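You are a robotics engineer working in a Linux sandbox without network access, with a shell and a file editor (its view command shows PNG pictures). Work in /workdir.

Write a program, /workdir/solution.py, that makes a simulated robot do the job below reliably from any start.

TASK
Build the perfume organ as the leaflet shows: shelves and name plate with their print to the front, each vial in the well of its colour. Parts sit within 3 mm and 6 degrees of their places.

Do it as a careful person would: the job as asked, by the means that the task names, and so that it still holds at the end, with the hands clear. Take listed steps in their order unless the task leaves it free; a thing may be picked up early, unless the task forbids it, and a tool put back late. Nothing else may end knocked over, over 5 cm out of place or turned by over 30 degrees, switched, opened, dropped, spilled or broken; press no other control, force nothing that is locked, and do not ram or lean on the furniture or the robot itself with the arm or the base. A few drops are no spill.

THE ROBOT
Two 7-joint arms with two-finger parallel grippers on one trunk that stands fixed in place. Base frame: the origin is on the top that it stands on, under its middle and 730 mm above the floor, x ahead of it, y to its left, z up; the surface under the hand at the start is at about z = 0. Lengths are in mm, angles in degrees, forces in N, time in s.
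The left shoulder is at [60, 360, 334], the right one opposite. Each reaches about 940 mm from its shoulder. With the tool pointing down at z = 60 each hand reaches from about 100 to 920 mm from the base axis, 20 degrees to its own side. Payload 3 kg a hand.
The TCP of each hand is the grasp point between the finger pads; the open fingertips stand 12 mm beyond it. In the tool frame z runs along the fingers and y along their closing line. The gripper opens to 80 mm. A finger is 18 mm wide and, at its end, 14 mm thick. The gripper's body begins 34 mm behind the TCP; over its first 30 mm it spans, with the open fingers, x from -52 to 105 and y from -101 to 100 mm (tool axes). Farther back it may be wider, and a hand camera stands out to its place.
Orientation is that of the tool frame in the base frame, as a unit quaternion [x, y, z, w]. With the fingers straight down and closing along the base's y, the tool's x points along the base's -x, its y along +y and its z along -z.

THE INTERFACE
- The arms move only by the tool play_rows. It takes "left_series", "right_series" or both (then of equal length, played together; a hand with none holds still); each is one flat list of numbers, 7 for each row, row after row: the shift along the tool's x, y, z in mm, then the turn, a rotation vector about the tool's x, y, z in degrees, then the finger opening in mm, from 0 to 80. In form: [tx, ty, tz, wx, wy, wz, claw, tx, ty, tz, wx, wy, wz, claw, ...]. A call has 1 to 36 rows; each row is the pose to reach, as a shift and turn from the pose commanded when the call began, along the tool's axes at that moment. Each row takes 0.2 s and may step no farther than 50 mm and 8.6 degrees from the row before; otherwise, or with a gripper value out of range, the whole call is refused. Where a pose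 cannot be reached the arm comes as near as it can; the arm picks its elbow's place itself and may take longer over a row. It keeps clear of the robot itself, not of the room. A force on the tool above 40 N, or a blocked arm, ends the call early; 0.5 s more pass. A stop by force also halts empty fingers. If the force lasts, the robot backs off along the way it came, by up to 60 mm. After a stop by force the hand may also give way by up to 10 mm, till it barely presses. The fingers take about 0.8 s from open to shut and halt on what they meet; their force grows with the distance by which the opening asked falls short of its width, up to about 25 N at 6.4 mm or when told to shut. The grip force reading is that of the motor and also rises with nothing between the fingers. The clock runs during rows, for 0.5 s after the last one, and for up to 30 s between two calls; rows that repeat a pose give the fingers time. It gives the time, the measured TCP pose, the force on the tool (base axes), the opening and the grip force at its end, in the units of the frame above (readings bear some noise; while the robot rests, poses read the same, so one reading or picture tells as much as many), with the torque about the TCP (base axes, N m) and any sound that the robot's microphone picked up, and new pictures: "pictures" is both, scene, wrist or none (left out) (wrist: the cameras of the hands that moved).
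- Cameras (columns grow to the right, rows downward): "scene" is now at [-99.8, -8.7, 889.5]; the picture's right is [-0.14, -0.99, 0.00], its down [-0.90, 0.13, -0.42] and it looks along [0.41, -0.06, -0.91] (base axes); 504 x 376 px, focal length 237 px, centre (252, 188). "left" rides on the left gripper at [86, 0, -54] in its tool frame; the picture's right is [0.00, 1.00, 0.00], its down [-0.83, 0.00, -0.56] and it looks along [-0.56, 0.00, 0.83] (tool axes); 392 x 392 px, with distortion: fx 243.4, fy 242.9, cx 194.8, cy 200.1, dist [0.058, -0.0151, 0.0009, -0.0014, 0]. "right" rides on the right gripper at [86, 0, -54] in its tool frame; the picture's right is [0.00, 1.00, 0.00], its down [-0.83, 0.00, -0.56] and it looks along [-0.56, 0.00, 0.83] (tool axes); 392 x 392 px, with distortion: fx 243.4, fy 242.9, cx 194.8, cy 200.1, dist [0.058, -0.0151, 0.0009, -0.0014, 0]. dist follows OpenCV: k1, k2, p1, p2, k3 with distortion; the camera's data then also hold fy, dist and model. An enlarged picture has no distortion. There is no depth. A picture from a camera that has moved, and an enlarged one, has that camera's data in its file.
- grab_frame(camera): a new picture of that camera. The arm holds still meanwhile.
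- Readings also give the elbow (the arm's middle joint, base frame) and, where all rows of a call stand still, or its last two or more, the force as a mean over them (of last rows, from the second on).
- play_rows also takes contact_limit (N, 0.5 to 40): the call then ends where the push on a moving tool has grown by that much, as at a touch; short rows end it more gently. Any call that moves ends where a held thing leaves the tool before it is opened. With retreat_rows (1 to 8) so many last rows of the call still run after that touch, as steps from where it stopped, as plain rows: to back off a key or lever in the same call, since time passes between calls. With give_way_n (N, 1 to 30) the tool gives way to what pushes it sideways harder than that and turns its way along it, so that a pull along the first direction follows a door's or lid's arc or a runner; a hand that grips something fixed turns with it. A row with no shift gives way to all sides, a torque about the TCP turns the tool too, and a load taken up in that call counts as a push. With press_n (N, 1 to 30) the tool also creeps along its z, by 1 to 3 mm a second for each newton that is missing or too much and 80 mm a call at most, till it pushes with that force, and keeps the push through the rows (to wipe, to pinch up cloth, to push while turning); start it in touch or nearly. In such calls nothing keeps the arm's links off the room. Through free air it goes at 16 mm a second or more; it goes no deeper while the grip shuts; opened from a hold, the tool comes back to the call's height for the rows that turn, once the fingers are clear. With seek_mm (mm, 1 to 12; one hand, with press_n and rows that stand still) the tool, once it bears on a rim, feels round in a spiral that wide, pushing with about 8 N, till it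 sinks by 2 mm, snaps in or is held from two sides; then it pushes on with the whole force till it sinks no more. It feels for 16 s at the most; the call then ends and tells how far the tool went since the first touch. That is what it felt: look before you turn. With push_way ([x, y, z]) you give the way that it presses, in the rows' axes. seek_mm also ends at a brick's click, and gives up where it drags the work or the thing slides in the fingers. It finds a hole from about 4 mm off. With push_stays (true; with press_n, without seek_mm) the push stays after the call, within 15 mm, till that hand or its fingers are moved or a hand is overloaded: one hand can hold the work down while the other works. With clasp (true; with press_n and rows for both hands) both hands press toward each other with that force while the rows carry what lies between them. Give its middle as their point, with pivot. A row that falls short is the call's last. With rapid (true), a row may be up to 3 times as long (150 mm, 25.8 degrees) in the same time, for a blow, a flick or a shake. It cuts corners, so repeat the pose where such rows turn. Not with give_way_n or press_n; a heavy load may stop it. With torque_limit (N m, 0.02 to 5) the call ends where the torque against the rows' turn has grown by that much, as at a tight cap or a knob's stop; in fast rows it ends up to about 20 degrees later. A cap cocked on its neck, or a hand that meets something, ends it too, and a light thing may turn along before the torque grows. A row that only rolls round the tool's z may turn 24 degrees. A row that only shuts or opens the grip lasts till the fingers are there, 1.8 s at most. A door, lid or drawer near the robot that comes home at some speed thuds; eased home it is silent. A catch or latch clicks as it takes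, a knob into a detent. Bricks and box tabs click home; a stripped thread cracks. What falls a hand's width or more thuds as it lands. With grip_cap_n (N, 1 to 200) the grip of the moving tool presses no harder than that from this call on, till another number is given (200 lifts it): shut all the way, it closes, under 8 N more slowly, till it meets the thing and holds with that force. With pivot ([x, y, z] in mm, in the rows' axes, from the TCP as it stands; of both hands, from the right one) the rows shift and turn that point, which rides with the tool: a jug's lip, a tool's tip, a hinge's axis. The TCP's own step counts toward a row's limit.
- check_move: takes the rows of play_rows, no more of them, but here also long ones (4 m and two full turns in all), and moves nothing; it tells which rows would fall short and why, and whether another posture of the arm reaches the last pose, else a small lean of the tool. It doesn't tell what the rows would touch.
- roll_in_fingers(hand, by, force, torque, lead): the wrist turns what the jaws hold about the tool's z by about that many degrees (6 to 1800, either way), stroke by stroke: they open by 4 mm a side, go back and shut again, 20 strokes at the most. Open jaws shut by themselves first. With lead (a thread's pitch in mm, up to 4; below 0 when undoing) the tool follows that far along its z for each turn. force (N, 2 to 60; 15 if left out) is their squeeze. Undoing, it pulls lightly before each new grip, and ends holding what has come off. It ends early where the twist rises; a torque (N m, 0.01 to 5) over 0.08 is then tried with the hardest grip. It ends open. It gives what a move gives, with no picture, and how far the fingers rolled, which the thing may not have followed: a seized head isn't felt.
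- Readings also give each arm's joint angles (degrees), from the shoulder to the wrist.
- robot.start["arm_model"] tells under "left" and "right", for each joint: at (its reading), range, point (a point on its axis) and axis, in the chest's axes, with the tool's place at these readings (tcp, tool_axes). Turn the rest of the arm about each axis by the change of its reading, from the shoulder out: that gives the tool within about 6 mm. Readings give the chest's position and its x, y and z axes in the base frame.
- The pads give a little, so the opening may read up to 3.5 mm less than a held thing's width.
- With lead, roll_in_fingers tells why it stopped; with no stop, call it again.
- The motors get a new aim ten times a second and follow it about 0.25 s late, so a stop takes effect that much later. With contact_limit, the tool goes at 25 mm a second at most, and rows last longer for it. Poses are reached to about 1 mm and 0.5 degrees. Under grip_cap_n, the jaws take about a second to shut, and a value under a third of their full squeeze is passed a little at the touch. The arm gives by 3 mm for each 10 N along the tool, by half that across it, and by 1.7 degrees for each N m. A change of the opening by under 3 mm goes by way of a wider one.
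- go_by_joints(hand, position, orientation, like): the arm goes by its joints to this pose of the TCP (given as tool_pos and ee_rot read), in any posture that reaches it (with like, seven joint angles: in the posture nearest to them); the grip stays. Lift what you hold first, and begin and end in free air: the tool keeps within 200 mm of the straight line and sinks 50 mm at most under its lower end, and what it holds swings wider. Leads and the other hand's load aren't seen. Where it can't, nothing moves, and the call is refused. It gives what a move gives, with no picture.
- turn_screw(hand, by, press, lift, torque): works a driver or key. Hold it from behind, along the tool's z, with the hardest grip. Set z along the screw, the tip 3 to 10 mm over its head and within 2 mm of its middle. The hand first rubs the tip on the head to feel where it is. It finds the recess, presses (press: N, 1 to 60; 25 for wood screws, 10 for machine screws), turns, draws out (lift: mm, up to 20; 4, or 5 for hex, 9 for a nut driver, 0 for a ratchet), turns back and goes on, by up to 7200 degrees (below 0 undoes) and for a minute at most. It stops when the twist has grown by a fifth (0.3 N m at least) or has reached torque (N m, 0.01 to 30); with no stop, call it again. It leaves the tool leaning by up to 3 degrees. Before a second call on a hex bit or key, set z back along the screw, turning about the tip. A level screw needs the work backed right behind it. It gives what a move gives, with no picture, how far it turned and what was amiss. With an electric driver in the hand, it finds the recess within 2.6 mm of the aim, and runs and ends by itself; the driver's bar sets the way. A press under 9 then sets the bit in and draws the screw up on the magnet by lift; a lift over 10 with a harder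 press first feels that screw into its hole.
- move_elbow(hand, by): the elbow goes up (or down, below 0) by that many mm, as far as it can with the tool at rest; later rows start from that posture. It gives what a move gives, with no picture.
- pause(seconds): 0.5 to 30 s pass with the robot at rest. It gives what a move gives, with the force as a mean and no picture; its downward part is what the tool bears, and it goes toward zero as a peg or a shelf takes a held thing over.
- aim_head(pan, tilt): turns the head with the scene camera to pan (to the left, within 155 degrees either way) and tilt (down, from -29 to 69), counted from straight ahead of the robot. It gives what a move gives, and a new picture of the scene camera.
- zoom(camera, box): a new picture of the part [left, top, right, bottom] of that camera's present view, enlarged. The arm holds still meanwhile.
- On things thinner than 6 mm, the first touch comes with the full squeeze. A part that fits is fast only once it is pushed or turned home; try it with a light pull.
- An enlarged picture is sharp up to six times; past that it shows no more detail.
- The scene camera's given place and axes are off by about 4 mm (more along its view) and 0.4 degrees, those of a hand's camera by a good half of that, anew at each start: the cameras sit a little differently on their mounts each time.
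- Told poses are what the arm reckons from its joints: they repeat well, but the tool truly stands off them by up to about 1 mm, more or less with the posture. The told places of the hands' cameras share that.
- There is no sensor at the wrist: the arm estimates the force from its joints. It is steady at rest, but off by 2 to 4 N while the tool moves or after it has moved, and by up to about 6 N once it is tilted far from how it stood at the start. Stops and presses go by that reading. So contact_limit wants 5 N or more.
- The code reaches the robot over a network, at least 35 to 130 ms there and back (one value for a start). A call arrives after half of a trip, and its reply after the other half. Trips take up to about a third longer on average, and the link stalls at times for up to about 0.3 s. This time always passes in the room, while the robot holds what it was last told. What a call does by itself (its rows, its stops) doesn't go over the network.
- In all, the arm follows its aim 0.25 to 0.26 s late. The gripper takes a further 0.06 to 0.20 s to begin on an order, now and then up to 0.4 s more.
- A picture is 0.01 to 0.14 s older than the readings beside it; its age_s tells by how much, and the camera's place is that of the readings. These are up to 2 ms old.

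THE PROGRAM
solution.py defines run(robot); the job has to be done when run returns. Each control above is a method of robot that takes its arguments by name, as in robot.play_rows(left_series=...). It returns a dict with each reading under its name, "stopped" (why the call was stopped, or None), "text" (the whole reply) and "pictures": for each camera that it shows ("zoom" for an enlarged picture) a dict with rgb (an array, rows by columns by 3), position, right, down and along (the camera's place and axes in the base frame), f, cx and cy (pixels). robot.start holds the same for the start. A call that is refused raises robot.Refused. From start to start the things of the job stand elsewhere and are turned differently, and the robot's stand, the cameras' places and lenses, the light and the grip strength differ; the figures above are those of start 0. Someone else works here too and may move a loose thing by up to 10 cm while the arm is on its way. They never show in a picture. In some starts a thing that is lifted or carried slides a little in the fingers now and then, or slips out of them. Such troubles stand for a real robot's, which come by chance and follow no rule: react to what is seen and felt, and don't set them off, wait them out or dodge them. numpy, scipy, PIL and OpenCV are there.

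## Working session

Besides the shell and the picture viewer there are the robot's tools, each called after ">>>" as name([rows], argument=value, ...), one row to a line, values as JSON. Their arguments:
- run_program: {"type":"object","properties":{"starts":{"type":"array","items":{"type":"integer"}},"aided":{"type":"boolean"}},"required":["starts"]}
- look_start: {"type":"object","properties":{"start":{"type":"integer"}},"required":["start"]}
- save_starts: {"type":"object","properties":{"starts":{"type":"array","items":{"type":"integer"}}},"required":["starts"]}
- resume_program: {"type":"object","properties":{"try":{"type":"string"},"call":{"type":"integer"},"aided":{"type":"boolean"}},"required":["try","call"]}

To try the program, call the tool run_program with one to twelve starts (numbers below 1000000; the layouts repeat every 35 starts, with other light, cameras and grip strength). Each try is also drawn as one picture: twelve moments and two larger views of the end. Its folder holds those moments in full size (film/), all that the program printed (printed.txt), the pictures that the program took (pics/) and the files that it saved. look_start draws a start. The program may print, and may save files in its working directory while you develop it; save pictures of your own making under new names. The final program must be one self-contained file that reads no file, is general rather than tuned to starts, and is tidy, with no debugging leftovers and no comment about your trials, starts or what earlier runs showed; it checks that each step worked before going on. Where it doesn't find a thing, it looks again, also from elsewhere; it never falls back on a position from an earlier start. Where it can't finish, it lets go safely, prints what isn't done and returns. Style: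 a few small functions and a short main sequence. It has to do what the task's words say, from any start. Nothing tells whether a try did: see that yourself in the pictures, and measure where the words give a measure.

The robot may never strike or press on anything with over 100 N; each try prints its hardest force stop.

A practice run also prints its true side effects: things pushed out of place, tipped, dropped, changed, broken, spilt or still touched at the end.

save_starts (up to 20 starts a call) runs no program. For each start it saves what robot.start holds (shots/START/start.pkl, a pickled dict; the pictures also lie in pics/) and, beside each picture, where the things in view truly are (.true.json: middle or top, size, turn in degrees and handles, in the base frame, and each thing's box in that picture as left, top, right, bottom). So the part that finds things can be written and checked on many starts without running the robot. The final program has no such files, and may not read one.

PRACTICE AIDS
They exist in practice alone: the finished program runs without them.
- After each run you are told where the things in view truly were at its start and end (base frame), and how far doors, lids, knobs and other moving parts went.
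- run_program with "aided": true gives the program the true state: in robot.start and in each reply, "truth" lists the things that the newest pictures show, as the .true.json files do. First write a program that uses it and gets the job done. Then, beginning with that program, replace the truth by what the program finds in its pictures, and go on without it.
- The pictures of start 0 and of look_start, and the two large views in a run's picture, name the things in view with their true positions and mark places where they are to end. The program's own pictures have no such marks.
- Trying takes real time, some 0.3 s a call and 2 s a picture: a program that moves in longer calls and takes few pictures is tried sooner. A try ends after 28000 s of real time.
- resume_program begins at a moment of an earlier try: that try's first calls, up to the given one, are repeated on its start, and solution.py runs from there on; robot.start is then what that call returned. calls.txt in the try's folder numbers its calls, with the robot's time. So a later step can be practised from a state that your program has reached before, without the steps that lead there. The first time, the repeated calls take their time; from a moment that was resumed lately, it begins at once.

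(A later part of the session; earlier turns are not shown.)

```bash
cd /workdir; cat src/d_search.py src/e_arm.py
```

```text
# ---------------------------------------------------------------- searching the table for a part

FAR, NEAR, WIDE = 660, 20, 540
SURE = 1.55  # the merit from which a pose is beyond doubt


def to_lab(rgb):
    return cv2.cvtColor(np.clip(rgb / 255, 0, 1).astype(np.float32), cv2.COLOR_RGB2Lab)


def tint(lab):
    """Colours in a space where shade changes the first number alone."""
    light = lab[..., :1] + 16
    return np.concatenate([30 * np.log(light), 70 * lab[..., 1:] / light], -1)


class Plan(View):
    """Pictures of the table from one place, redrawn at 1 mm a pixel as if the camera looked straight down."""

    def __init__(self, views):
        x, y, z = views[0].eye
        super().__init__(dict(rgb=np.full((FAR - NEAR, 2 * WIDE, 3), 170.0), position=(x, y, z), right=(0, -1, 0),
                              down=(-1, 0, 0), along=(0, 0, -1), f=z, cx=WIDE - y, cy=FAR - x))
        rows, columns = np.indices(self.rgb.shape[:2]) + 0.5
        table = np.dstack([FAR - rows, WIDE - columns, 0 * rows])
        for view in views:
            pixels = view.pixels(table)
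            shown = view.shows(pixels, 1)
            rgb = sample(view.rgb, pixels)[shown]
            grey = rgb[(np.ptp(rgb, axis=1) < 0.2 * rgb.max(1)) & (rgb.sum(1) > np.percentile(rgb.sum(1), 40))]
            self.rgb[shown] = rgb * 170 / np.median(grey, axis=0)
        self.grid = table[30::3, 40:-40:3].reshape(-1, 3)
        self.tints = tint(to_lab(cv2.GaussianBlur(self.rgb, (0, 0), 1.0)))
        slopes = cv2.Sobel(self.tints, -1, 1, 0) + 1j * cv2.Sobel(self.tints, -1, 0, 1)
        twice = (slopes ** 2).sum(2)
        twice /= np.abs(twice) + 50
        self.grain = cv2.GaussianBlur(np.dstack([twice.real, twice.imag]).astype(np.float32), (0, 0), 1.5)

    def bare(self, points, height=0.0):
        """Whether the bare table, or a bare tray at its height, shows at all these points."""
        pixels = self.pixels(points * [1, 1, 0] + [0, 0, height])
        off = np.abs(sample(self.tints, pixels) - tint(np.array(COLOURS["tray" if height else "table"], float))).max(1) > 6.5
        return self.shows(pixels).all() and off.mean() < (0.01 if height else 0.04)

    def colour_match(self, spots, pose, moves):
        """How well the spots that face the camera have their colours (0 to 1), for each shift of the pose."""
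        points, normals = carry(pose, spots[:, :3]) + moves[:, None], spots[:, 3:6] @ pose[:3, :3].T
        facing = np.clip(4 * unit(self.eye - points[:, 0]) @ normals.T - 0.4, 0, 1)
        expected = tint(spots[:, 6:]) - np.outer(1 - np.clip(normals[:, 2], 0, 1), [10, 0, 0])
        seen, hue = sample(self.tints, self.pixels(points)), expected * [0, 1, 1]
        paler = np.clip(((seen - expected) * hue).sum(2) / ((hue ** 2).sum(1) + 1), -0.22, 0.1)
        miss = ((seen - expected - paler[..., None] * hue) ** 2).sum(2)
        return (facing / (1 + miss / 80)).sum(1) / (facing.sum(1) + 1e-6)

    def edge_match(self, edges, pose, moves):
        """How well level edges lie along the picture's edges (-1 to 1), for each shift of the pose."""
        x, y, _ = (edges[:, 3:] @ pose[:3, :3].T).T
        grain = sample(self.grain, self.pixels(carry(pose, edges[:, :3]) + moves[:, None]))
        return (grain * np.c_[x * x - y * y, -2 * x * y]).sum(2).mean(1)

    def guesses(self, shape, rest):
        """Scores and likely poses of a solid that lies in the resting pose, somewhere and somehow turned."""
        on_top = lambda rows: in_sight(carry(rest, rows[:, :3]) + [0, 0, 5], np.array([0, 0, 3000.0]), [(shape, rest)])
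        edges = shape.edges[(np.abs(shape.edges[:, 3:] @ rest[2, :3]) < 0.5) & on_top(shape.edges)]
        spots = shape.spots[on_top(shape.spots)]
        anchor = spots[[np.argmax(spots[:, :3] @ rest[2, :3] + 1000 * spots[:, 3:6] @ rest[2, :3])]]
        edges, spots = (rows[np.linspace(0, len(rows) - 1, min(48, len(rows))).astype(int)] for rows in (edges, spots))
        rest = shift(*-carry(rest, anchor[0, :3])[:2]) @ rest
        match = np.hstack([self.colour_match(anchor, rest, some) for some in np.array_split(self.grid, 4)])
        moves = self.grid[np.argsort(-match)[:np.clip((match > 0.55).sum(), 200, 12000)]]
        for yaw in range(0, 360, 3) if len(shape.boxes) or rest[2, 2] < 0.9 else [-90]:
            pose = turn(z=yaw) @ rest
            colour = self.colour_match(spots, pose, moves)
            keep = np.argsort(-colour)[:len(moves) // 3]
            score = colour[keep] + self.edge_match(edges, pose, moves[keep])
            yield from ((score[k], shift(*moves[keep[k]]) @ pose) for k in np.argsort(-score)[:40])

    def judge(self, shape, guess, doubt, solids):
        """The fitted pose and its merit, which is 0 unless both its edges and its colours show."""
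        pose, share = fit(shape, guess, [self], doubt, solids)
        spots = spots_in_sight(shape, pose, self, solids)
        colour = self.colour_match(spots, pose, np.zeros((1, 3)))[0] if len(spots) else 0
        return (share + colour + hue_match(shape, pose, [self], solids)) * (share > 0.5 and colour > 0.35), pose

    def search(self, shape, rest, doubt, solids):
        """Judges the likeliest poses of a solid that is not where the other solids are."""
        tried = []
        for _, guess in sorted(self.guesses(shape, rest), key=lambda g: -g[0])[:1500]:
            inside = carry(guess, shape.blocks.mean(2))
            if len(tried) < 8 and all(norm(between(guess, other)) > 10 for other in tried) \
                    and all(other.distance(carry(inv(pose), inside)).min() > 1 for other, pose in solids):
                tried.append(guess)
                merit, pose = self.judge(shape, guess, doubt, solids)
                yield merit * (clearance(shape, pose, solids) > -6), pose

    def locate(self, shape, rests, doubt, solids, before=None):
        """The best merit and pose of a solid. The pose it had before stands unless another fits clearly better;
        the resting poses after the first count only where that one leaves doubt."""
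        found = [(0 if before is None else 1.12 * self.judge(shape, before, spread(3, 1), solids)[0], before),
                 *self.search(shape, rests[0], doubt, solids)]
        for rest in rests[1:] if max(merit for merit, _ in found) < SURE else ():
            found += self.search(shape, rest, doubt + spread((0, 0, 6), 0), solids)
        return max(found, key=lambda judged: judged[0])


def spots_in_sight(shape, pose, view, solids):
    points, normals = carry(pose, shape.spots[:, :3]), shape.spots[:, 3:6] @ pose[:3, :3].T
    facing = (unit(view.eye - points) * normals).sum(1) > 0.2
    return shape.spots[facing & view.shows(view.pixels(points))
                       & in_sight(points + 5.5 * normals, view.eye, [(shape, pose), *solids])]


def hue_match(shape, pose, views, solids):
    """How far the hues differ from spot to spot as they should; glare and a colour cast do not change its sign."""
    matches = []
    for view in views:
        spots = spots_in_sight(shape, pose, view, solids)
        if len(spots):
            pixels = view.pixels(carry(pose, spots[:, :3]))[:, None] + [[0, 0], [1, 0], [-1, 0], [0, 1], [0, -1]]
            seen, meant = (v[:, 1:] - v[:, 1:].mean(0) for v in (tint(to_lab(sample(view.rgb, pixels)).mean(1)), tint(spots[:, 6:])))
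            matches.append((seen * meant).sum() / ((meant ** 2).sum() + 2000))
    return np.mean(matches or [0])


# ---------------------------------------------------------------- the arms

WRIST, LENS = np.array([[0, 0, -220], [86, 0, -54]])  # in the tool's frame


class Trouble(Exception):
    """A step did not go as planned."""


@lru_cache(maxsize=None)
def hand_shape(gap):
    """The hand in the tool's frame, with its fingers, body, motor, camera and wrist."""
    g = gap / 2
    finger = [(-9, 9, g, g + 14.5, -6, 12), (-10, 10, g + 5, g + 20, -14, -6), (-10.5, 10.5, g + 5, g + 26, -34, -14)]
    other = [(x0, x1, -y1, -y0, z0, z1) for x0, x1, y0, y1, z0, z1 in finger]
    return Shape(boxes=finger + other + [(-19, 19, -95, 95, -45, -34), (-22, 22, -101, 101, -110, -45),
                                         (-52, -22, -17, 17, -82, -45), (72, 108, -22, 22, -84, -48),
                                         (22, 80, -12, 12, -105, -65)], rods=[(0, 0, 46, -300, -95)])


def pad_shape(gap):
    """Those edges of the two finger pads that show sharply in the hand's camera."""
    edges = [((8.9, 1, 9.3), (8.9, 8.5, 9.3)), ((8.9, 9.5, 8.3), (8.9, 9.5, -5.8)), ((8.9, 8.5, -5.8), (8.9, 0, -5.8)),
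             ((8.9, 0, -5.8), (-8.9, 0, -5.8)), ((-8.9, 0, -5.8), (-8.9, 7.5, -5.8))]
    return Shape(boxes=[(-8.8, 8.8, y, y + 9, -5.7, 9) for y in (-gap / 2 - 9, gap / 2)],
                 edges=[line(*(np.array(e) + [0, gap / 2, 0]) * [1, s, 1], 0.6) for e in edges for s in (-1, 1)])


class Chain:
    """The joints of an arm, to tell beforehand how freely it reaches a pose."""

    def __init__(self, start, name):
        model = start["arm_model"][name]
        self.at = np.radians(model["at"])
        self.low, self.high = np.radians(model["range"]).T
        self.points, self.axes = np.add(model["point"], start["chest position"]), unit(np.array(model["axis"]))
        self.tool = shift(*np.add(model["tcp"], start["chest position"]))
        self.tool[:3, :3] = np.transpose(model["tool_axes"])

    def forward(self, joints):
        """The tool's pose and how it moves with each joint."""
        links = [np.eye(4)]
        for point, spin in zip(self.points, Rotation.from_rotvec(self.axes * (joints - self.at)[:, None]).as_matrix()):
            link = shift(*(point - spin @ point))
            link[:3, :3] = spin
            links.append(links[-1] @ link)
        pose, links = links[-1] @ self.tool, np.array(links[:-1])
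        points, axes = (np.einsum("kij,kj->ki", links[:, :3, :3], v) for v in (self.points, self.axes))
        return pose, np.vstack([np.cross(axes, pose[:3, 3] - points - links[:, :3, 3]).T / 300, axes.T])

    def solve(self, goal, joints, rounds):
        """The joints for the goal, and how far (degrees) they stay from their limits; below zero if out of reach."""
        for k in range(rounds):
            pose, slopes = self.forward(joints)
            miss = np.r_[(goal - pose)[:3, 3] / 300, Rotation.from_matrix(goal[:3, :3] @ pose[:3, :3].T).as_rotvec()]
            back = slopes.T @ np.linalg.inv(slopes @ slopes.T + 1e-4 * np.eye(6))
            urge = 0.02 / np.maximum(self.high - joints, 0.05) ** 2 - 0.02 / np.maximum(joints - self.low, 0.05) ** 2
            urge = np.clip(urge + joints * [0, 0, 0.1, 0, 0.2, 0, 0], -0.2, 0.2) * (k < rounds - 3)
            change = back @ miss - urge + back @ slopes @ urge
            joints = np.clip(joints + change / max(1, 2 * np.abs(change).max()), self.low, self.high)
        margin = np.degrees(np.minimum(joints - self.low, self.high - joints).min())
        return joints, margin if norm(miss) < 0.005 else -300 * norm(miss)

    def ease_at(self, goal):
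        """The joints' margin at the goal and on the way up from it."""
        x, y, _ = goal[:3, 3] - self.points[0]
        seeds = [np.r_[np.arctan2(y, x) * self.axes[0, 2], np.radians([10, 0, 130, 0, 40, roll])] for roll in (-150, 60)]
        joints, ease = max((self.solve(goal, seed, 24) for seed in seeds), key=lambda found: found[1])
        return min(ease, self.solve(shift(z=85) @ goal, joints, 12)[1]) if ease > 0 else ease

    def ease_along(self, poses, joints):
        least = np.inf
        for pose in poses:
            joints, margin = self.solve(pose, joints, 6)
            if (least := min(least, margin)) < 0:
                break
        return least

    def arc(self, a, b, laps):
        """Poses from a to b, the wrist going round the shoulder and the tool turning so many laps more than it has to."""
        (ra, wa), (rb, wb) = ((np.hypot(x, y), np.arctan2(y, x)) for x, y, _ in (carry(p, WRIST) - self.points[0] for p in (a, b)))
        yaw = wrap(heading(b) - heading(a)) + 360 * laps
        lean = between(a, turn(z=-yaw) @ b)[3:]
        n = int(max(norm([ra - rb, max(ra, rb) * (wa - wb), (a - b)[2, 3]]) / 38, (abs(yaw) + norm(lean)) / 7.5)) + 1
        poses = []
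        for t in np.arange(1, n + 1) / n:
            r, w, ahead, _, z = np.r_[ra, wa, a[:3, 3]] * (1 - t) + np.r_[rb, wb, b[:3, 3]] * t
            pose = turn(z=yaw * t) @ a @ turn(*lean * t)
            x, y, _ = self.points[0] + [r * np.cos(w), r * np.sin(w), 0] - pose[:3, :3] @ WRIST
            pose[:3, 3] = min(x, max(ahead, 450)), y, z
            poses += straight([a, *poses][-1], pose, 48, 8.3)
        return poses or [b]


class Arm:
    def __init__(self, robot, name):
        self.robot, self.name, self.chain = robot, name, Chain(robot.start, name)
        self.opening, self.load = 80.0, None
        self.read(robot.start)
        self.aim = self.pose
        self.camera = Camera(robot, name, robot.start["pictures"][name])
        self.mount = inv(self.pose) @ self.camera.whole.pose
        self.shoulder = self.chain.points[0]
        self.outward = np.sign(self.shoulder[1])

    @property
    def rest(self):
        """Where the hand is out of the head camera's way; with a load it stays over the table."""
        if not self.load:
            return shift(220, 800 * self.outward, 420) @ downward(180 + 60 * self.outward)
        x, y, _ = self.aim[:3, 3] - self.shoulder
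        pose = turn(z=-np.degrees(np.arctan2(y, x))) @ self.aim
        pose[:3, 3] = 470 - pose[0, :3] @ WRIST / 2, 380 * self.outward, 230
        return pose

    @property
    def holds(self):
        return bool(self.load) and abs(self.gap - self.load.grip.width) < 3.8

    @property
    def solid(self):
        return hand_shape(self.gap), self.pose

    def read(self, reply):
        self.pose = shift(*reply[self.name + "_tool_pos"])
        self.pose[:3, :3] = Rotation.from_quat(reply[self.name + "_ee_rot"]).as_matrix()
        self.gap, self.force = reply[self.name + "_finger_gap"], np.array(reply[self.name + "_ft_force"])
        self.joints = np.radians(reply[self.name + "_joint angles"])
        if self.load:
            self.load.part.pose = self.pose @ self.load.hold

    def rows(self, poses):
        series, last = [], np.zeros(3)
        for pose in poses:
            six = between(self.aim, pose)
            last = min((six[3:] + 360 * k * unit(six[3:]) for k in (-1, 0, 1)), key=lambda spin: norm(spin - last))
            series += [*six[:3], *last, self.opening]
        return {self.name + "_series": [float(v) for v in series]}

    def play(self, poses, opening=None, **options):
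        """Runs through the poses; returns why it stopped early, if it did."""
        self.opening = self.opening if opening is None else opening
        while poses:
            n = len(list(itertools.takewhile(lambda p: norm(between(self.aim, p)[3:]) < 160, poses[:36])))
            reply = self.robot.play_rows(**self.rows(poses[:n]), **options)
            self.read(reply)
            miss = between(poses[n - 1], self.pose)
            if reply["stopped"] or norm(miss) > 25:
                self.aim = self.pose
                return reply["stopped"] or f"the {self.name} arm falls short"
            self.aim, poses = poses[n - 1] @ step(miss * (0.5 if norm(miss) < 1.5 else 1.0)), poses[n:]
        return None

    def follow(self, poses, **options):
        if why := self.play(poses, **options):
            raise Trouble(why)

    def glide(self, goal, pitch=30.0, **options):
        return self.play(straight(self.aim, goal, pitch, pitch / 4.3) + [goal], **options)

    def grip(self, opening):
        self.play([self.aim] * 2, opening)

    def reaches(self, poses):
        poses = poses[:-1][::len(poses) // 30 + 1] + poses[-1:]
        return "every row is in reach" in self.robot.check_move(**self.rows(poses))["text"]

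    def look(self, points):
        """A picture of the points. The camera's axes are told more finely than the tool's, so they are kept."""
        self.read(self.robot.pause(seconds=0.5))
        view = self.camera.enlarge(self.pose @ self.mount, points)
        self.pose[:3, :3] = view.pose[:3, :3] @ self.mount[:3, :3].T
        view.pose = self.pose @ self.mount
        return view

    def calibrate(self):
        """Finds where the camera truly sits on the hand, from where the finger pads show."""
        self.grip(70.0)
        pads = pad_shape(self.gap)
        views = [self.look(carry(self.pose, corners * 1.1)) for corners in np.split(pads.corners, 2)]
        seen, share = fit(pads, self.pose, views, spread(2.5, 0.03))
        if share > 0.4:
            self.mount[:3, 3] = (inv(seen) @ self.pose @ self.mount)[:3, 3]
```

```bash
cd /workdir; cat src/f_parts.py; cat dev/log.py; cat dev/build.py
```

```text
# ---------------------------------------------------------------- the parts, their places and how to hold them

@dataclass(eq=False)
class Grip:
    pose: np.ndarray  # of the tool, in the part's frame
    width: float
    opening: float
    cost: float = 0.0
    corner: np.ndarray = None  # of the part, that enters a slot first; x points out of the part
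    righting: float = 0.0  # the share of a part's tilt that the closing fingers take away
    homing: bool = True  # whether it serves to put the part in its place, or only to move it to a bare spot

    @property
    def hand(self):
        return hand_shape(self.opening), self.pose

    def stance(self, pose):
        """The part's pose once the fingers have closed on it."""
        roll = np.degrees(np.arctan2(pose[2, 1], pose[2, 2]))
        return pose @ shift(z=SHELF_TOP / 2) @ turn(x=-roll * self.righting) @ shift(z=-SHELF_TOP / 2)

    def upon(self, pose):
        return self.stance(pose) @ self.pose


@dataclass(eq=False)
class Part:
    name: str
    shape: Shape
    place: np.ndarray  # in the base's frame
    grips: list = ()
    rests_on: tuple = ()
    depth: float = 0.0  # how far it sinks into or onto what it rests on before it is let go
    entry: tuple = (0, 0, 0, 0, 0, 0)  # where it is let go, seen from its place
    slant: tuple = (0, 0)  # of its way down, which keeps it off its neighbours and its place in sight
    rests: list = ()  # how it may lie about, the usual way first
    roll: float = 1.5  # how far it may then be tipped about its x
    lookalikes: list = ()  # the moves by which its outline may be mistaken; colours alone then tell its front
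    pose: np.ndarray = None
    done: bool = False
    attempts: tuple = ()  # the arms and grips that have failed to get it
    placed_with: tuple = None  # the arm and the grip, for as long as it is taken to be in its place

    @property
    def solid(self):
        return self.shape, self.pose

    @property
    def corners(self):
        return carry(self.pose, self.shape.corners)

    @property
    def seat(self):
        """Its place, as the things that it rests on stand now."""
        seats = [under.pose @ inv(under.place) @ self.place for under in self.rests_on]
        if len(seats) == 1:
            return seats[0]
        a, b = (carry(seat, np.array([x, 0, 0])) for seat, x in zip(seats, (-SIDE_X, SIDE_X)))
        return shift(*(a + b) / 2) @ turn(z=np.degrees(np.arctan2(*(b - a)[1::-1])))

    @property
    def goal(self):
        return self.seat @ step(self.entry)

    def above(self, height):
        return shift(z=height) @ self.goal @ shift(*np.multiply(self.slant, height - self.depth - 3))

    @property
    def seated(self):
        miss = between(*(pose @ shift(*self.shape.middle) for pose in (self.seat, self.pose)))
        return norm(miss[:3]) < 3 and norm(miss[3:6 if len(self.shape.boxes) else 5]) < 6


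@dataclass(eq=False)
class Load:
    part: Part
    grip: Grip
    origin: np.ndarray = None  # where it lay
    tries: int = 0

    @property
    def hold(self):
        """The part's pose in the tool's frame."""
        return inv(self.grip.pose)


OVERTURNED = shift(z=SHELF_TOP) @ turn(x=180)
FLAT_PLATE, FLAT_VIAL = [turn(x=90), turn(x=-90)], [turn(y=90) @ turn(z=90)]
FLAT_SIDE = [flat @ turn(z=90) for flat in FLAT_PLATE]


def lifting_grips(flats, points, width, thickness):
    """Across a part that has fallen over in one of those ways, at these points, to hold it out to the other hand."""
    return [Grip(shift(*point) @ inv(flat) @ shift(z=14 - thickness / 2 + abs(lean) / 9) @ downward(yaw) @ turn(y=lean),
                 width, width + 12, 8 + abs(lean) / 8, homing=False)
            for flat in flats for point in points for yaw in (0, 180) for lean in (0, -20, 20)]


def base_grips():
    """The open fingertips just short of one of its edges, to push it; the hand upright or leaning over it."""
    return [Grip(turn(z=edge) @ shift(half + off, aside, height) @ turn(y=-lean) @ downward(yaw), 80, 80, lean / 15)
            for edge, half in ((0, 115), (90, 92), (180, 115), (270, 92)) for aside in (0, -30, 30, -60, 60)
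            for off, height, lean in ((14, 19, 0), (10, 22, 23)) for yaw in (0, 180)]


def side_grips():
    """By the faces of its top step."""
    return [Grip(shift(0, 33, STEP_Z[0] - 7) @ downward(yaw) @ turn(y=lean), 8, 24, cost + abs(lean) / 8,
                 shift(y=66) @ turn(z=90)) for yaw, cost in ((90, 0), (-90, 2)) for lean in (0, -20, 20)] \
        + lifting_grips(FLAT_SIDE, [(0, -14, STEP_Z[1] / 2)], STEP_Z[1], 8)


def shelf_grips():
    """With a finger in each of two wells; or across the shelf, which then hides its place from the camera."""
    return [Grip(shift(x, 0, SHELF_TOP + 3) @ downward(yaw), 27.4, 41.5, cost)
            for x in (-28, 28) for yaw, cost in ((-90, 0), (90, 2))] \
        + [Grip(shift(x, 0, SHELF_TOP + 2) @ downward(yaw) @ turn(y=lean), 42, 54, 6 + abs(lean) / 8 + abs(x) / 15,
                righting=0.6, homing=False)
           for x in (0, -45, 45, -85, 85) for yaw in (0, 180) for lean in (0, -20, 20, -40, 40)] \
        + lifting_grips([turn(x=180)], [(x, 0, SHELF_TOP / 2) for x in (0, -60, 60)], 42, SHELF_TOP)


def vial_grips():
    """By its cap."""
    return [Grip(shift(z=VIAL_TOP - 5) @ downward(yaw) @ turn(y=lean), 21, 34, abs(lean) / 5 + abs(aside) ** 0.5)
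            for lean in (0, 25) for aside in (0, -20, 20, -55, 55, 90) for yaw in (aside - 90, aside + 90)] \
        + lifting_grips(FLAT_VIAL, [(0, 0, 22)], 27.4, 27.4)


def plate_grips():
    """By one end, with the hand leaning out past the vials."""
    return [Grip(end @ shift(-4, 0, PLATE_TOP + 2) @ downward(180) @ turn(y=34), 6, 16, 0, end)
            for end in (turn(z=yaw) @ shift(x=70) for yaw in (0, 180))] \
        + lifting_grips(FLAT_PLATE, [(x, 0, PLATE_TOP / 2) for x in (-20, 20)], PLATE_TOP, 6)


def make_kit():
    """The parts in the leaflet's order. The name plate is let go half in and tipped forward, and slides home."""
    slopes = [shift(z=z) @ turn(y=pitch) for z, pitch in ((8, 0), (40, 16), (40, -16))]
    base = Part("base", base_shape(), np.eye(4), base_grips(), rests=[np.eye(4)], done=True)
    sides = [Part(f"{name} side", side_shape(), shift(x, SIDE_Y, SLOT_FLOOR), side_grips(), (base,), 10,
                  slant=(-np.sign(x) / 2, 0), rests=[shift(z=4), shift(z=16), *shift(z=14) @ FLAT_SIDE])
             for name, x in (("left", -SIDE_X), ("right", SIDE_X))]
    shelves = [Part(f"{colour} shelf", shelf_shape(colour), shift(0, SIDE_Y + y, SLOT_FLOOR + z), shelf_grips(), sides, PEG,
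                    slant=(0, -0.35), rests=[*slopes, shift(z=24), *slopes @ OVERTURNED], roll=10,
                    lookalikes=[shift(WELL_X[0]), shift(WELL_X[2]), OVERTURNED])
               for colour, y, z in zip(LEAFLET, STEP_Y, STEP_Z)]
    vials = [Part(f"{colour} vial", vial_shape(colour), shelf.place @ shift(x, 0, WELL_FLOOR), vial_grips(), (shelf,), 10,
                  rests=[shift(z=8), shift(z=20), *shift(z=22) @ FLAT_VIAL])
             for shelf, colours in zip(shelves, LEAFLET.values()) for colour, x in zip(colours, WELL_X)]
    plate = Part("name plate", plate_shape(), shift(0, PLATE_Y, PLATE_FLOOR), plate_grips(), (base,), 4,
                 entry=(0, 0.2, 5, 12, 0, 0), rests=[shift(z=4), *shift(z=12) @ FLAT_PLATE])
    return [base, *sides, *shelves, *vials, plate]


def joined(parts):
    """One solid of parts that sit at their places."""
    shapes = [(part.shape, part.place[:3, 3]) for part in parts]
    return Shape(np.vstack([s.boxes + at[:, None] for s, at in shapes]),
                 np.vstack([s.rods + [x, y, 0, z, z] for s, (x, y, z) in shapes]),
                 [s.edges + np.pad(at, (0, 3)) for s, at in shapes], [s.spots + np.pad(at, (0, 6)) for s, at in shapes])


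def level(pose):
    return shift(*pose[:3, 3]) @ turn(z=heading(pose))
import pickle,time,builtins,traceback,os
np.set_printoptions(suppress=True,precision=2,linewidth=200)
LOG=open('log.txt','w'); CLOCK=[0,0]
T0=time.time()
def log(*a): builtins.print('%4.0f'%(time.time()-T0),'%4.0f #%d'%tuple(CLOCK),*a,file=LOG,flush=True)
def print(*a): log('PRINT',*a); builtins.print(*a)
def brief(p): return None if p is None else np.r_[p[:3,3],heading(p),np.degrees(np.arccos(np.clip(abs(p[2,2]),0,1)))].round(1)
def draw(view,items,solids,k=1.5):
    im=cv2.resize(np.clip(view.rgb,0,255).astype(np.uint8),None,fx=k,fy=k,interpolation=cv2.INTER_CUBIC)
    for shape,pose in items:
        s=Scan(shape,pose,view,[x for x in solids if x[1] is not pose],0)
        if len(s.at):
            o,c=s.nearest_edges()
            for p,oo,cc in zip(s.at,o,c):
                cv2.circle(im,tuple(np.rint((p*k-.5)*4).astype(int)),4 if k>1 else 2,(0,255,0) if abs(oo)<1.3 and cc>.3 else (255,0,0),-1,cv2.LINE_AA,2)
    return im
NF=[0,0]
def state(b): return {p.name:(p.pose,p.done,p.placed_with and (p.placed_with[0].name,p.placed_with[1].__dict__)) for p in b.parts}
_refit=Lookout.refit
def refit(self,part,views,doubt,arm,guess=None):
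    g=part.pose if guess is None else guess; r=_refit(self,part,views,doubt,arm,guess); NF[0]+=1
    solids=self.solids(part)+[(hand_shape(arm.gap),arm.pose)]
    if views:
        im=np.hstack([draw(v,[(part.shape,r[0])],solids) for v in views]); cv2.putText(im,'%d %s %.2f'%(NF[0],part.name,r[1]),(4,18),0,.6,(255,255,0),2)
        cv2.imwrite('fit%03d.jpg'%NF[0],im[...,::-1])
    pickle.dump(dict(name=part.name,guess=g,views=[dict(v.__dict__,rgb=v.rgb.astype(np.uint8)) for v in views],doubt=doubt,others=[(p.name,p.pose) for p in self.parts if p is not part and p.pose is not None],hand=(arm.gap,arm.pose),result=r),open('fit%03d.pkl'%NF[0],'wb'))
    log('  fit',NF[0],part.name,'%.2f'%r[1],'d',between(g,r[0]),'at',brief(r[0]))
    return r
Lookout.refit=refit
_fit=fit
def fit(shape,guess,views,doubt,solids=()):
    r=_fit(shape,guess,views,doubt,solids)
    import sys
    if sys._getframe(1).f_code.co_name=='sight_seat':
        NF[0]+=1; im=draw(views[0],[(shape,r[0])],solids); cv2.putText(im,'%d organ %.2f'%(NF[0],r[1]),(4,18),0,.6,(255,255,0),2); cv2.imwrite('fit%03d.jpg'%NF[0],im[...,::-1])
        b=sys._getframe(1).f_locals['self']; arm=sys._getframe(1).f_locals['arm']
        pickle.dump(dict(name='organ',built=[p.name for p in b.built],guess=guess,views=[dict(v.__dict__,rgb=v.rgb.astype(np.uint8)) for v in views],doubt=doubt,others=[(p.name,p.pose) for p in b.parts if not p.done and p.pose is not None],hand=(arm.gap,arm.pose),result=r),open('fit%03d.pkl'%NF[0],'wb'))
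        log('  fit',NF[0],'organ','%.2f'%r[1],'d',between(guess,r[0]),'at',brief(r[0]))
    return r
_Plan=Plan.__init__
PL=[]
def _pi(self,views): self.raw=[dict(v.__dict__,rgb=v.rgb.astype(np.uint8)) for v in views]; _Plan(self,views); PL.append(self)
Plan.__init__=_pi
_survey=Lookout.survey
def survey(self):
    before=state(self); NF[1]+=1; PL.clear(); log('survey',NF[1])
    try: _survey(self)
    finally:
        for k,plan in enumerate(PL):
            n='plan%d%s'%(NF[1],'_lr'[k].strip('_'))
            pickle.dump(dict(views=plan.raw,before=before,after=state(self)),open(n+'.pkl','wb'))
            cv2.imwrite(n+'.jpg',draw(plan,self.solids(),self.solids(),1)[...,::-1])
        if PL:
            if len(PL)>1: log('  NOTE hand plans',len(PL)-1)
            for p in self.parts:
                if p.pose is None or before[p.name][0] is None or norm(between(p.pose,before[p.name][0]))>2 or p.done!=before[p.name][1]: log('  NOTE' if NF[1]>1 or p.pose is None else '  seen',p.name,brief(p.pose),p.done)
Lookout.survey=survey
class Spy:
    def __init__(s,r): s._r=r; s.start=r.start; s.Refused=r.Refused
    def __getattr__(s,n):
        f=getattr(s._r,n)
        def call(**k):
            d=f(**k); CLOCK[0]=d.get('clock',CLOCK[0]); CLOCK[1]+=1
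            if n=='check_move' and 'every row' not in d['text']: log('  check:',d['text'][:200].replace('\n',' | '))
            if n in('play_rows','go_by_joints'):
                h=k.get('hand') or ('left' if 'left_series' in k else 'right')
                extra=[l for l in d['text'].split('\n') if not l.startswith(('left_','right_','chest','head','clock','left joints','right joints')) and 'stops so far' not in l[:40]]
                s.last=('   ',h[0],len(k.get(h+'_series',[]))//7,{a:b for a,b in k.items() if 'series' not in a} or '',d[h+'_tool_pos'],'gap',d[h+'_finger_gap'],'F',d[h+'_ft_force'],' | '.join(extra).replace('the force on the tool changed by as much as was asked; the commanded pose now lies on the row\'s line, as far along as the tool got','touch')[:330])
            return d
        return call
for _n in('hand_over','pick','put','install','route','set_down','clear_away'):
    def _w(f,n):
        def g(self,*a,**k):
            log(n,*[x.name for x in a if hasattr(x,'name')])
            if n=='install': pickle.dump(dict(parts=state(self),busy=self.busy and self.busy.name,arms=[(x.mount,x.opening) for x in self.arms]),open('state%d.pkl'%CLOCK[1],'wb'))
            r=f(self,*a,**k)
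            if n=='route': log('  ->',r[0].name,between(np.eye(4),r[1].pose@turn(x=180)),'' if r[2] is None else ('NOTE spot',brief(r[2])))
            if n=='install': log('  sits',between(a[0].seat,a[0].pose))
            return r
        return g
    if hasattr(Bench,_n): setattr(Bench,_n,_w(getattr(Bench,_n),_n))
_play=Arm.play
def play(self,poses,*a,**k):
    r=_play(self,poses,*a,**k); log(*self.robot.last,'err',(self.pose-poses[-1])[:3,3].round(1),r and 'contact_limit' not in k and 'WHY '+r or '',len(poses)>7 and 'contact_limit' not in k and np.degrees(self.joints).round().astype(int).tolist() or ''); return r
Arm.play=play
_run=run
def run(robot):
    try: _run(Spy(robot))
    except Exception: log('TROUBLE',traceback.format_exc()); raise
import sys,glob
s=''.join(open(f).read() for f in sorted(glob.glob('/workdir/src/*.py')))
for f in sys.argv[1:]: s+='\n\n'+open('/workdir/dev/'+f).read()
open('/workdir/solution.py','w').write(s)
compile(s,'solution.py','exec'); print(len(s.split('\n')),'lines')
```

```bash
cd /workdir; cat dev/m_drop.py; echo; grep -nE "PRINT|install|hand_over|set_down|route|->|put |pick |survey|NOTE|DROP" runs/039_start3/log.txt | cut -c1-170
```

```text
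STARTS={622.7: 0, 507.9: 1, 613.9: 2, 601.5: 3, 561.9: 4, 588.1: 5, 639.1: 6, 557.9: 7, 587.2: 8, 548.5: 9, 510.3: 10, 520.9: 11, 654.8: 12, 512.6: 13, 546.9: 14, 654.4: 15, 521.0: 16, 673.5: 17, 493.2: 18, 530.7: 19}
SAB=dict(n=0,seen=set())
_travel=Room.travel
def travel(self,arm,goal):
    if 'kind' not in SAB:
        s=STARTS.get(arm.robot.start['left_tool_pos'][0],0); SAB.update(kind=KINDS.get(s,'shelf'),rng=np.random.default_rng(s+SEED))
    if arm.load and SAB['kind'] in arm.load.part.name and arm.load.part.name not in SAB['seen'] and len(SAB['seen'])<3:
        way=self.way_to(arm,goal,arm.load,detours=DETOURS)
        if way and len(way)>6:
            SAB['seen'].add(arm.load.part.name); k=int(SAB['rng'].integers(3,min(22,len(way)))); name=arm.load.part.name
            arm.follow(way[:k]); log('NOTE DROP',name,brief(arm.load.part.pose))
            arm.play(way[k:k+2],arm.gap+5); arm.play([arm.aim]*2); arm.play([arm.aim]*2,0.0)
            raise Trouble('dropped '+name)
    return _travel(self,arm,goal)
Room.travel=travel
_install=Bench.install
class Enough(BaseException): pass
def install(self,part):
    if part.name=={'side':'cream shelf','shelf':'yellow vial','vial':'pink vial'}[SAB['kind']]: raise Enough
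    return _install(self,part)
Bench.install=install
_run2=run
def run(robot):
    try: _run2(robot)
    except Enough: print('enough')
KINDS={}; SEED=0
_attempt=attempt
def attempt(robot,work):
    SAB['n']+=1
    if SAB['n']>7: raise Enough
    return _attempt(robot,work)

5:  25   20 #15 survey 1
22:  60   20 #19 install left side
23:  60   20 #19 route left side
24:  84   20 #21   -> right [  0.    33.    75.   -15.69  15.69  89.  ] 
28: 102   64 #32 pick right left side
35: 119   75 #40 put right
58: 197  110 #66 install right side
59: 197  110 #66 route right side
60: 204  110 #68   -> right [  0.    33.    75.   -15.69 -15.69 -89.  ] 
64: 225  129 #79 pick right right side
71: 239  140 #87 put right
94: 305  175 #113 install cream shelf
95: 305  175 #113 route cream shelf
96: 308  175 #115   -> right [ 28.   0.  19.  -0.   0. -90.] 
103: 322  185 #125 pick right cream shelf
110: 338  198 #133 put right
112: 343  201 #135 NOTE DROP cream shelf [311.4  44.7 143.1  -9.6   3.6]
116: 347  205 #138 PRINT dropped cream shelf
118: 349  206 #139 survey 2
120: 392  212 #145   NOTE cream shelf [313.8  53.9   9.8 -11.8  21.2] False
121: 392  212 #145 install cream shelf
122: 392  212 #145 route cream shelf
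123: 414  212 #147   -> left [-28.   0.  19.  -0.  -0.  90.] 
130: 435  257 #158 pick left cream shelf
137: 449  269 #166 put left
172: 516  314 #197 PRINT the cream shelf does not go in
174: 517  315 #198 survey 3
176: 538  318 #204   NOTE cream shelf [485.8 403.9 209.9  54.6   0.3] False
177: 538  318 #204 install cream shelf
178: 538  318 #204 route cream shelf
179: 550  318 #205   -> left [-28.01  -0.33  18.77   0.06   0.18  90.  ] 
180: 550  318 #205 put left
215: 611  376 #236 PRINT the cream shelf does not go in
217: 613  377 #237 survey 4
219: 633  380 #243   NOTE cream shelf [485.7 403.6 212.4  54.6   0. ] False
220: 633  380 #243 install cream shelf
221: 633  380 #243 route cream shelf
222: 655  380 #248   -> left [-28.02  -0.35  18.64  -0.02   0.04  89.89] ('NOTE spot', array([342., 100.,   0.,   0.,   0.]))
223: 655  380 #248 set_down left
232: 674  409 #256 route cream shelf
233: 677  409 #258   -> left [28.  0. 19. -0. -0. 90.] 
240: 688  415 #268 pick left cream shelf
247: 701  428 #276 put left
277: 776  470 #305 install rose shelf
278: 776  470 #305 route rose shelf
280: 787  480 #309   -> right [ 28.   0.  19.  -0.   0. -90.] 
287: 806  494 #320 pick right rose shelf
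294: 817  507 #328 PRINT the fingers missed the rose shelf
295: 817  507 #328 survey 5
297: 862  518 #335   NOTE rose shelf [457.9 296.3   9.6 -88.5   1.1] False
298: 862  518 #335 install rose shelf
299: 862  518 #335 route rose shelf
300: 886  518 #337   -> left [-28.   0.  19.  -0.  -0.  90.] 
307: 903  561 #348 pick left rose shelf
314: 915  573 #356 put left
316: 918  575 #358 NOTE DROP rose shelf [454.1 260.4 118.6 -82.6   0.1]
320: 923  579 #361 PRINT dropped rose shelf
322: 924  580 #362 survey 6
324: 965  587 #369   NOTE rose shelf [449.2 231.8   9.8 -74.9   1.6] False
325: 965  587 #369   NOTE name plate [493.2 272.    5.  -89.3   3.3] False
326: 965  587 #369 install rose shelf
327: 965  587 #369 route rose shelf
328: 989  587 #371   -> right [ 28.   0.  19.  -0.   0. -90.] 
335:1007  632 #382 pick right rose shelf
342:1021  645 #390 put right
366:1081  675 #413 install teal shelf
367:1081  675 #413 route teal shelf
368:1087  675 #415   -> right [ 28.   0.  19.  -0.   0. -90.] 
375:1101  686 #425 pick right teal shelf
382:1114  698 #433 put right
384:1117  700 #435 NOTE DROP teal shelf [357.1 210.3 116.3 -75.8   0.8]
388:1122  704 #438 PRINT dropped teal shelf
390:1123  705 #439 survey 7
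392:1160  714 #446   NOTE teal shelf [357.5 210.4  10.  -73.    1.6] False
393:1160  714 #446 install teal shelf
394:1160  714 #446 route teal shelf
395:1184  714 #448   -> right [ 28.   0.  19.  -0.   0. -90.] 
402:1204  754 #459 pick right teal shelf
409:1217  766 #467 put right
433:1269  796 #490 PRINT enough
```

```bash
cd /workdir; sed -n 121,172p runs/039_start3/log.txt | cut -c1-200; echo ...; sed -n 278,296p runs/039_start3/log.txt | cut -c1-200
```

```text
 392  212 #145 install cream shelf
 392  212 #145 route cream shelf
 414  212 #147   -> left [-28.   0.  19.  -0.  -0.  90.] 
 424  252 #150     l 2  [320.0, 59.7, 113.1] gap 42.0 F [-2.4, -1.5, -0.9]  err [ 0.1  0.4 -0.2]  [80, 3, -24, 157, 81, 11, -125]
 428  256 #154     l 2  [285.0, 65.8, 109.5] gap 42.0 F [0.4, -0.8, -0.6]  err [-0.9 -0.6  0.2]  
 431  257 #156   fit 30 cream shelf 1.00 d [-0.76 -7.63  4.64 -0.72  1.68  0.96] at [311.1  48.8  16.7 -11.5  21.4]
 432  257 #156   fit 31 cream shelf 0.81 d [-0.86 -8.6   6.29 -0.88  1.89  0.84] at [256.3  59.9  12.  -11.7  21.5]
 432  257 #156   fit 32 cream shelf 0.85 d [-0.63 -6.95  2.59 -1.1   1.58  1.07] at [365.9  37.3  21.  -11.4  21.8]
 433  257 #156   fit 33 cream shelf 0.88 d [-0.35  7.5  -5.09 -0.58 -1.56 -1.04] at [310.9  54.7  32.  -11.4  21.3]
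 435  257 #158 pick left cream shelf
 436  261 #160     l 3  [283.5, 77.1, 73.8] gap 42.0 F [-1.3, -0.8, 0.0]  err [ 0.  -0.6 -0.1]  
 439  262 #162   fit 34 cream shelf 1.00 d [ 0.23  0.06  0.08  0.02  0.08 -0.01] at [311.3  48.8  16.7 -11.5  21.4]
 441  264 #163     l 5  [283.4, 66.6, 44.9] gap 42.0 F [-2.4, -0.8, 1.3]  err [-0.5  0.2 -0.3]  
 443  266 #164     l 7 {'contact_limit': 7} [283.7, 61.2, 32.1] gap 42.0 F [-3.0, -1.3, 1.2]  err [-0.2 -0.1 -0. ]  
 445  267 #165     l 2  [283.7, 61.2, 32.0] gap 26.9 F [-2.7, -0.9, 0.8]  err [-0.1 -0.1 -0.1]  
 449  269 #166     l 7  [284.2, 60.8, 61.9] gap 26.9 F [-2.9, -1.0, -2.0]  err [ 0.4 -0.4 -0.2]  
 449  269 #166 put left
 453  272 #168     l 9  [309.2, -0.6, 178.3] gap 26.9 F [0.6, 0.4, -2.1]  err [0.4 0.5 0.8]  [62, -3, -6, 149, 0, 34, -34]
 457  273 #170   fit 35 organ 0.67 d [ 0.09  2.74 -0.88  0.37 -0.42 -0.22] at [337.7 -39.3  -0.2   0.7   0.6]
 457  273 #170   fit 36 left side 0.52 d [-0.54 -0.32 -0.22 -0.28  0.17 -0.81] at [242.  -24.7   5.5  -0.1   0.3]
 457  273 #170   fit 37 right side 0.90 d [-0.01 -1.76 -0.   -0.12  0.19  0.19] at [432.5 -23.9   5.8   0.9   0.2]
 461  275 #172   fit 38 cream shelf 0.99 d [-0.22  0.12 -0.03 -0.11  0.12 -0.04] at [337.2   0.1 159.5   1.    0.3]
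 461  275 #172   fit 39 cream shelf 0.99 d [-0.2   0.08 -0.05 -0.2   0.13 -0.05] at [337.2   0.  159.5   1.    0.4]
 461  275 #172   fit 40 cream shelf 1.00 d [-0.2   0.07 -0.05 -0.25  0.12 -0.04] at [337.2   0.  159.5   1.    0.5]
 465  279 #173     l 10 {'contact_limit': 10} [309.5, 15.9, 134.3] gap 26.9 F [-2.0, -1.9, -4.2]  err [0.3 0.2 0. ]  
 468  280 #175   fit 41 organ 0.67 d [0.53 2.12 0.27 0.02 0.1  0.14] at [338.2 -37.1   0.    0.8   0.1]
 468  280 #175   fit 42 left side 0.46 d [ 0.43 -0.44  0.02 -0.06 -0.04 -0.11] at [243.4 -23.    6.1   0.7   0.1]
 468  280 #175   fit 43 right side 0.56 d [-0.32 -0.26 -0.19 -0.02  0.01  0.06] at [432.7 -20.    5.8   0.9   0. ]
 472  282 #177   fit 44 cream shelf 0.98 d [-0.03  0.02  0.02 -0.05 -0.02  0.01] at [337.4  16.3 115.7   0.5   0.3]
 472  282 #177   fit 45 cream shelf 0.98 d [-0.02  0.    0.02 -0.1  -0.02  0.01] at [337.4  16.2 115.7   0.5   0.4]
 472  282 #177   fit 46 cream shelf 0.99 d [-0.03 -0.    0.02 -0.12 -0.01  0.01] at [337.4  16.2 115.7   0.5   0.4]
 475  285 #178     l 6 {'contact_limit': 10} [309.2, 21.6, 123.8] gap 26.9 F [-1.3, -1.8, -3.7]  err [-0.2 -0.2  0.1]  
 478  287 #179     l 20 {'contact_limit': 5} [309.5, 21.3, 120.9] gap 26.9 F [0.1, -0.4, -2.4] stopped in row 6 (left hand): touch err [ 0.1 -0.5 15.7]  
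 480  288 #180     l 2 {'contact_limit': 10} [308.3, 22.6, 124.0] gap 26.9 F [0.4, -0.8, -4.5]  err [-0.7  0.4  0.3]  
 483  290 #181     l 20 {'contact_limit': 5} [308.6, 22.4, 121.0] gap 26.9 F [1.0, -0.7, -1.2] stopped in row 6 (left hand): touch err [-0.4  0.2 15.8]  
 484  291 #182     l 3 {'contact_limit': 10} [309.4, 21.5, 123.9] gap 26.9 F [0.2, -0.4, -2.4]  err [-0.1  0.4  0.2]  
 487  293 #183     l 20 {'contact_limit': 5} [309.3, 21.3, 121.0] gap 26.9 F [0.8, 0.1, -0.2] stopped in row 6 (left hand): touch err [-0.2  0.2 15.8]  
 489  294 #184     l 3 {'contact_limit': 10} [310.2, 22.6, 123.3] gap 26.9 F [0.3, -0.4, -1.6]  err [ 0.3  0.1 -0.4]  
 493  296 #185     l 20 {'contact_limit': 5} [310.2, 22.4, 121.0] gap 26.9 F [-0.3, -1.0, 0.6] stopped in row 5 (left hand): touch err [ 0.3 -0.1 15.8]  
 494  297 #186     l 3 {'contact_limit': 10} [308.5, 21.7, 123.2] gap 26.9 F [-0.1, -1.1, -2.3]  err [ 0.1  0.1 -0.5]  
 497  299 #187     l 20 {'contact_limit': 5} [308.8, 21.5, 121.2] gap 26.9 F [-0.3, -1.7, -0.1] stopped in row 6 (left hand): touch err [ 0.4 -0.1 16. ]  
 498  300 #188     l 2 {'contact_limit': 10} [309.5, 21.7, 123.1] gap 26.9 F [-1.6, -1.2, -1.8]  err [-0.8  0.5 -0.6]  
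 500  302 #189     l 20 {'contact_limit': 5} [309.6, 21.6, 121.0] gap 26.9 F [-1.3, -0.8, 0.1] stopped in row 5 (left hand): touch err [-0.7  0.4 15.8]  
 502  303 #190     l 3 {'contact_limit': 10} [309.6, 23.1, 123.9] gap 26.9 F [-0.4, -0.5, -1.6]  err [0.5 0.1 0.2]  
 505  305 #191     l 20 {'contact_limit': 5} [309.6, 22.8, 120.8] gap 26.9 F [-0.2, 0.5, -0.3] stopped in row 6 (left hand): touch err [ 0.5 -0.2 15.6]  
 506  306 #192     l 3 {'contact_limit': 10} [308.6, 21.2, 123.5] gap 26.9 F [-0.4, -0.2, -1.9]  err [-0.2  0.6 -0.2]  
 508  308 #193     l 20 {'contact_limit': 5} [308.8, 21.3, 120.7] gap 26.9 F [-0.9, 0.1, 0.4] stopped in row 5 (left hand): touch err [ 0.   0.7 15.5]  
 510  309 #194     l 3 {'contact_limit': 10} [310.5, 21.1, 124.1] gap 26.9 F [-1.6, -0.4, -1.2]  err [-0.2 -1.2  0.4]  
 513  311 #195     l 20 {'contact_limit': 5} [309.9, 22.0, 121.0] gap 26.9 F [-3.1, -0.9, 0.8] stopped in row 5 (left hand): touch err [-0.8 -0.3 15.8]  
 514  312 #196     l 3 {'contact_limit': 10} [308.2, 21.8, 123.5] gap 26.9 F [-2.6, -1.6, -1.2]  err [ 0.2 -0.6 -0.2]  
 516  314 #197     l 20 {'contact_limit': 5} [308.2, 21.9, 121.0] gap 26.9 F [-3.5, -1.7, 0.8] stopped in row 5 (left hand): touch err [ 0.2 -0.5 15.8]  
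 516  314 #197 PRINT the cream shelf does not go in
...
 776  470 #305 route rose shelf
 785  480 #307     l 28  [219.3, 799.5, 418.5] gap 40.9 F [-1.2, -0.2, 0.2]  err [-0.7 -0.5 -1.5]  [-16, -25, -46, 123, -18, 76, 5]
 787  480 #309   -> right [ 28.   0.  19.  -0.   0. -90.] 
 796  491 #312     r 6  [419.4, 209.0, 111.7] gap 41.6 F [0.1, 1.3, -0.2]  err [ 0.5  0.  -0.3]  [38, 40, 22, 98, -18, 45, 68]
 800  493 #316     r 3  [417.9, 278.5, 113.4] gap 41.6 F [0.8, -0.2, -0.6]  err [ 0.1 -0.4 -0. ]  
 803  494 #318   fit 81 rose shelf 0.91 d [ 7.55 -0.6   2.56 -0.24 -1.12 -0.63] at [417.4 264.7  11.7 -89.7   0.5]
 803  494 #318   fit 82 rose shelf 0.71 d [ 7.45  0.03  1.45 -0.2  -0.95 -0.53] at [417.1 320.9  11.8 -89.6   0.6]
 803  494 #318   fit 83 rose shelf 0.73 d [ 7.54 -1.18  3.6  -0.33 -1.1  -0.61] at [417.7 208.7  11.6 -89.7   0.6]
 804  494 #318   fit 84 rose shelf 0.99 d [ 7.3   0.48 -2.99 -0.17  1.1   0.63] at [417.6 264.7  28.1 -89.7   0.5]
 806  494 #320 pick right rose shelf
 807  498 #322     r 3  [418.4, 237.4, 75.8] gap 41.6 F [0.5, 1.2, 0.2]  err [0.3 0.8 0.1]  
 810  500 #324   fit 85 rose shelf 0.90 d [-0.16 -0.27  0.2   0.12 -0.04 -0.03] at [417.1 264.9  11.9 -89.7   0.4]
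 812  502 #325     r 5  [417.3, 236.2, 44.5] gap 41.6 F [0.2, 0.2, 0.6]  err [-0.2 -0.7 -0.4]  
 814  504 #326     r 7 {'contact_limit': 7} [417.7, 237.4, 30.8] gap 41.6 F [0.9, -0.4, 0.9]  err [ 0.3  0.5 -0.1]  
 816  505 #327     r 2  [417.7, 237.4, 30.8] gap 0.0 F [0.9, 0.0, 1.1]  err [ 0.2  0.3 -0. ]  
 817  507 #328     r 2  [417.7, 237.4, 30.8] gap 41.6 F [0.6, 0.0, 1.5]  err [ 0.1  0.1 -0. ]  
 817  507 #328 PRINT the fingers missed the rose shelf
 817  507 #328 survey 5
 828  518 #331     r 10  [220.3, -801.3, 421.0] gap 41.6 F [0.3, 0.6, -1.5]  err [ 0.3 -1.3  1. ]  [-33, -20, -32, 123, -11, 74, -1]
```

```bash
cd /workdir; cat dev/sheet.py; python3 dev/sheet.py 039_start3 35 36 41 81 84 85
```

```text
import sys,cv2,numpy as np
r=sys.argv[1]; ims=[cv2.imread(f'/workdir/runs/{r}/fit{int(k):03d}.jpg') for k in sys.argv[2:]]
P=[]
for im in ims:
    w=588 if im.shape[0]==588 else 756
    P+=[im[:,i:i+w] for i in range(0,im.shape[1],w)]
P=[cv2.resize(p,None,fx=500/max(p.shape),fy=500/max(p.shape),interpolation=cv2.INTER_AREA) for p in P]
c=3 if len(P)>4 else 2
M=np.zeros((-(-len(P)//c)*500,c*500,3),np.uint8)
for k,p in enumerate(P): M[k//c*500:k//c*500+p.shape[0],k%c*500:k%c*500+p.shape[1]]=p
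cv2.imwrite('/workdir/dev/m.png',M)
```

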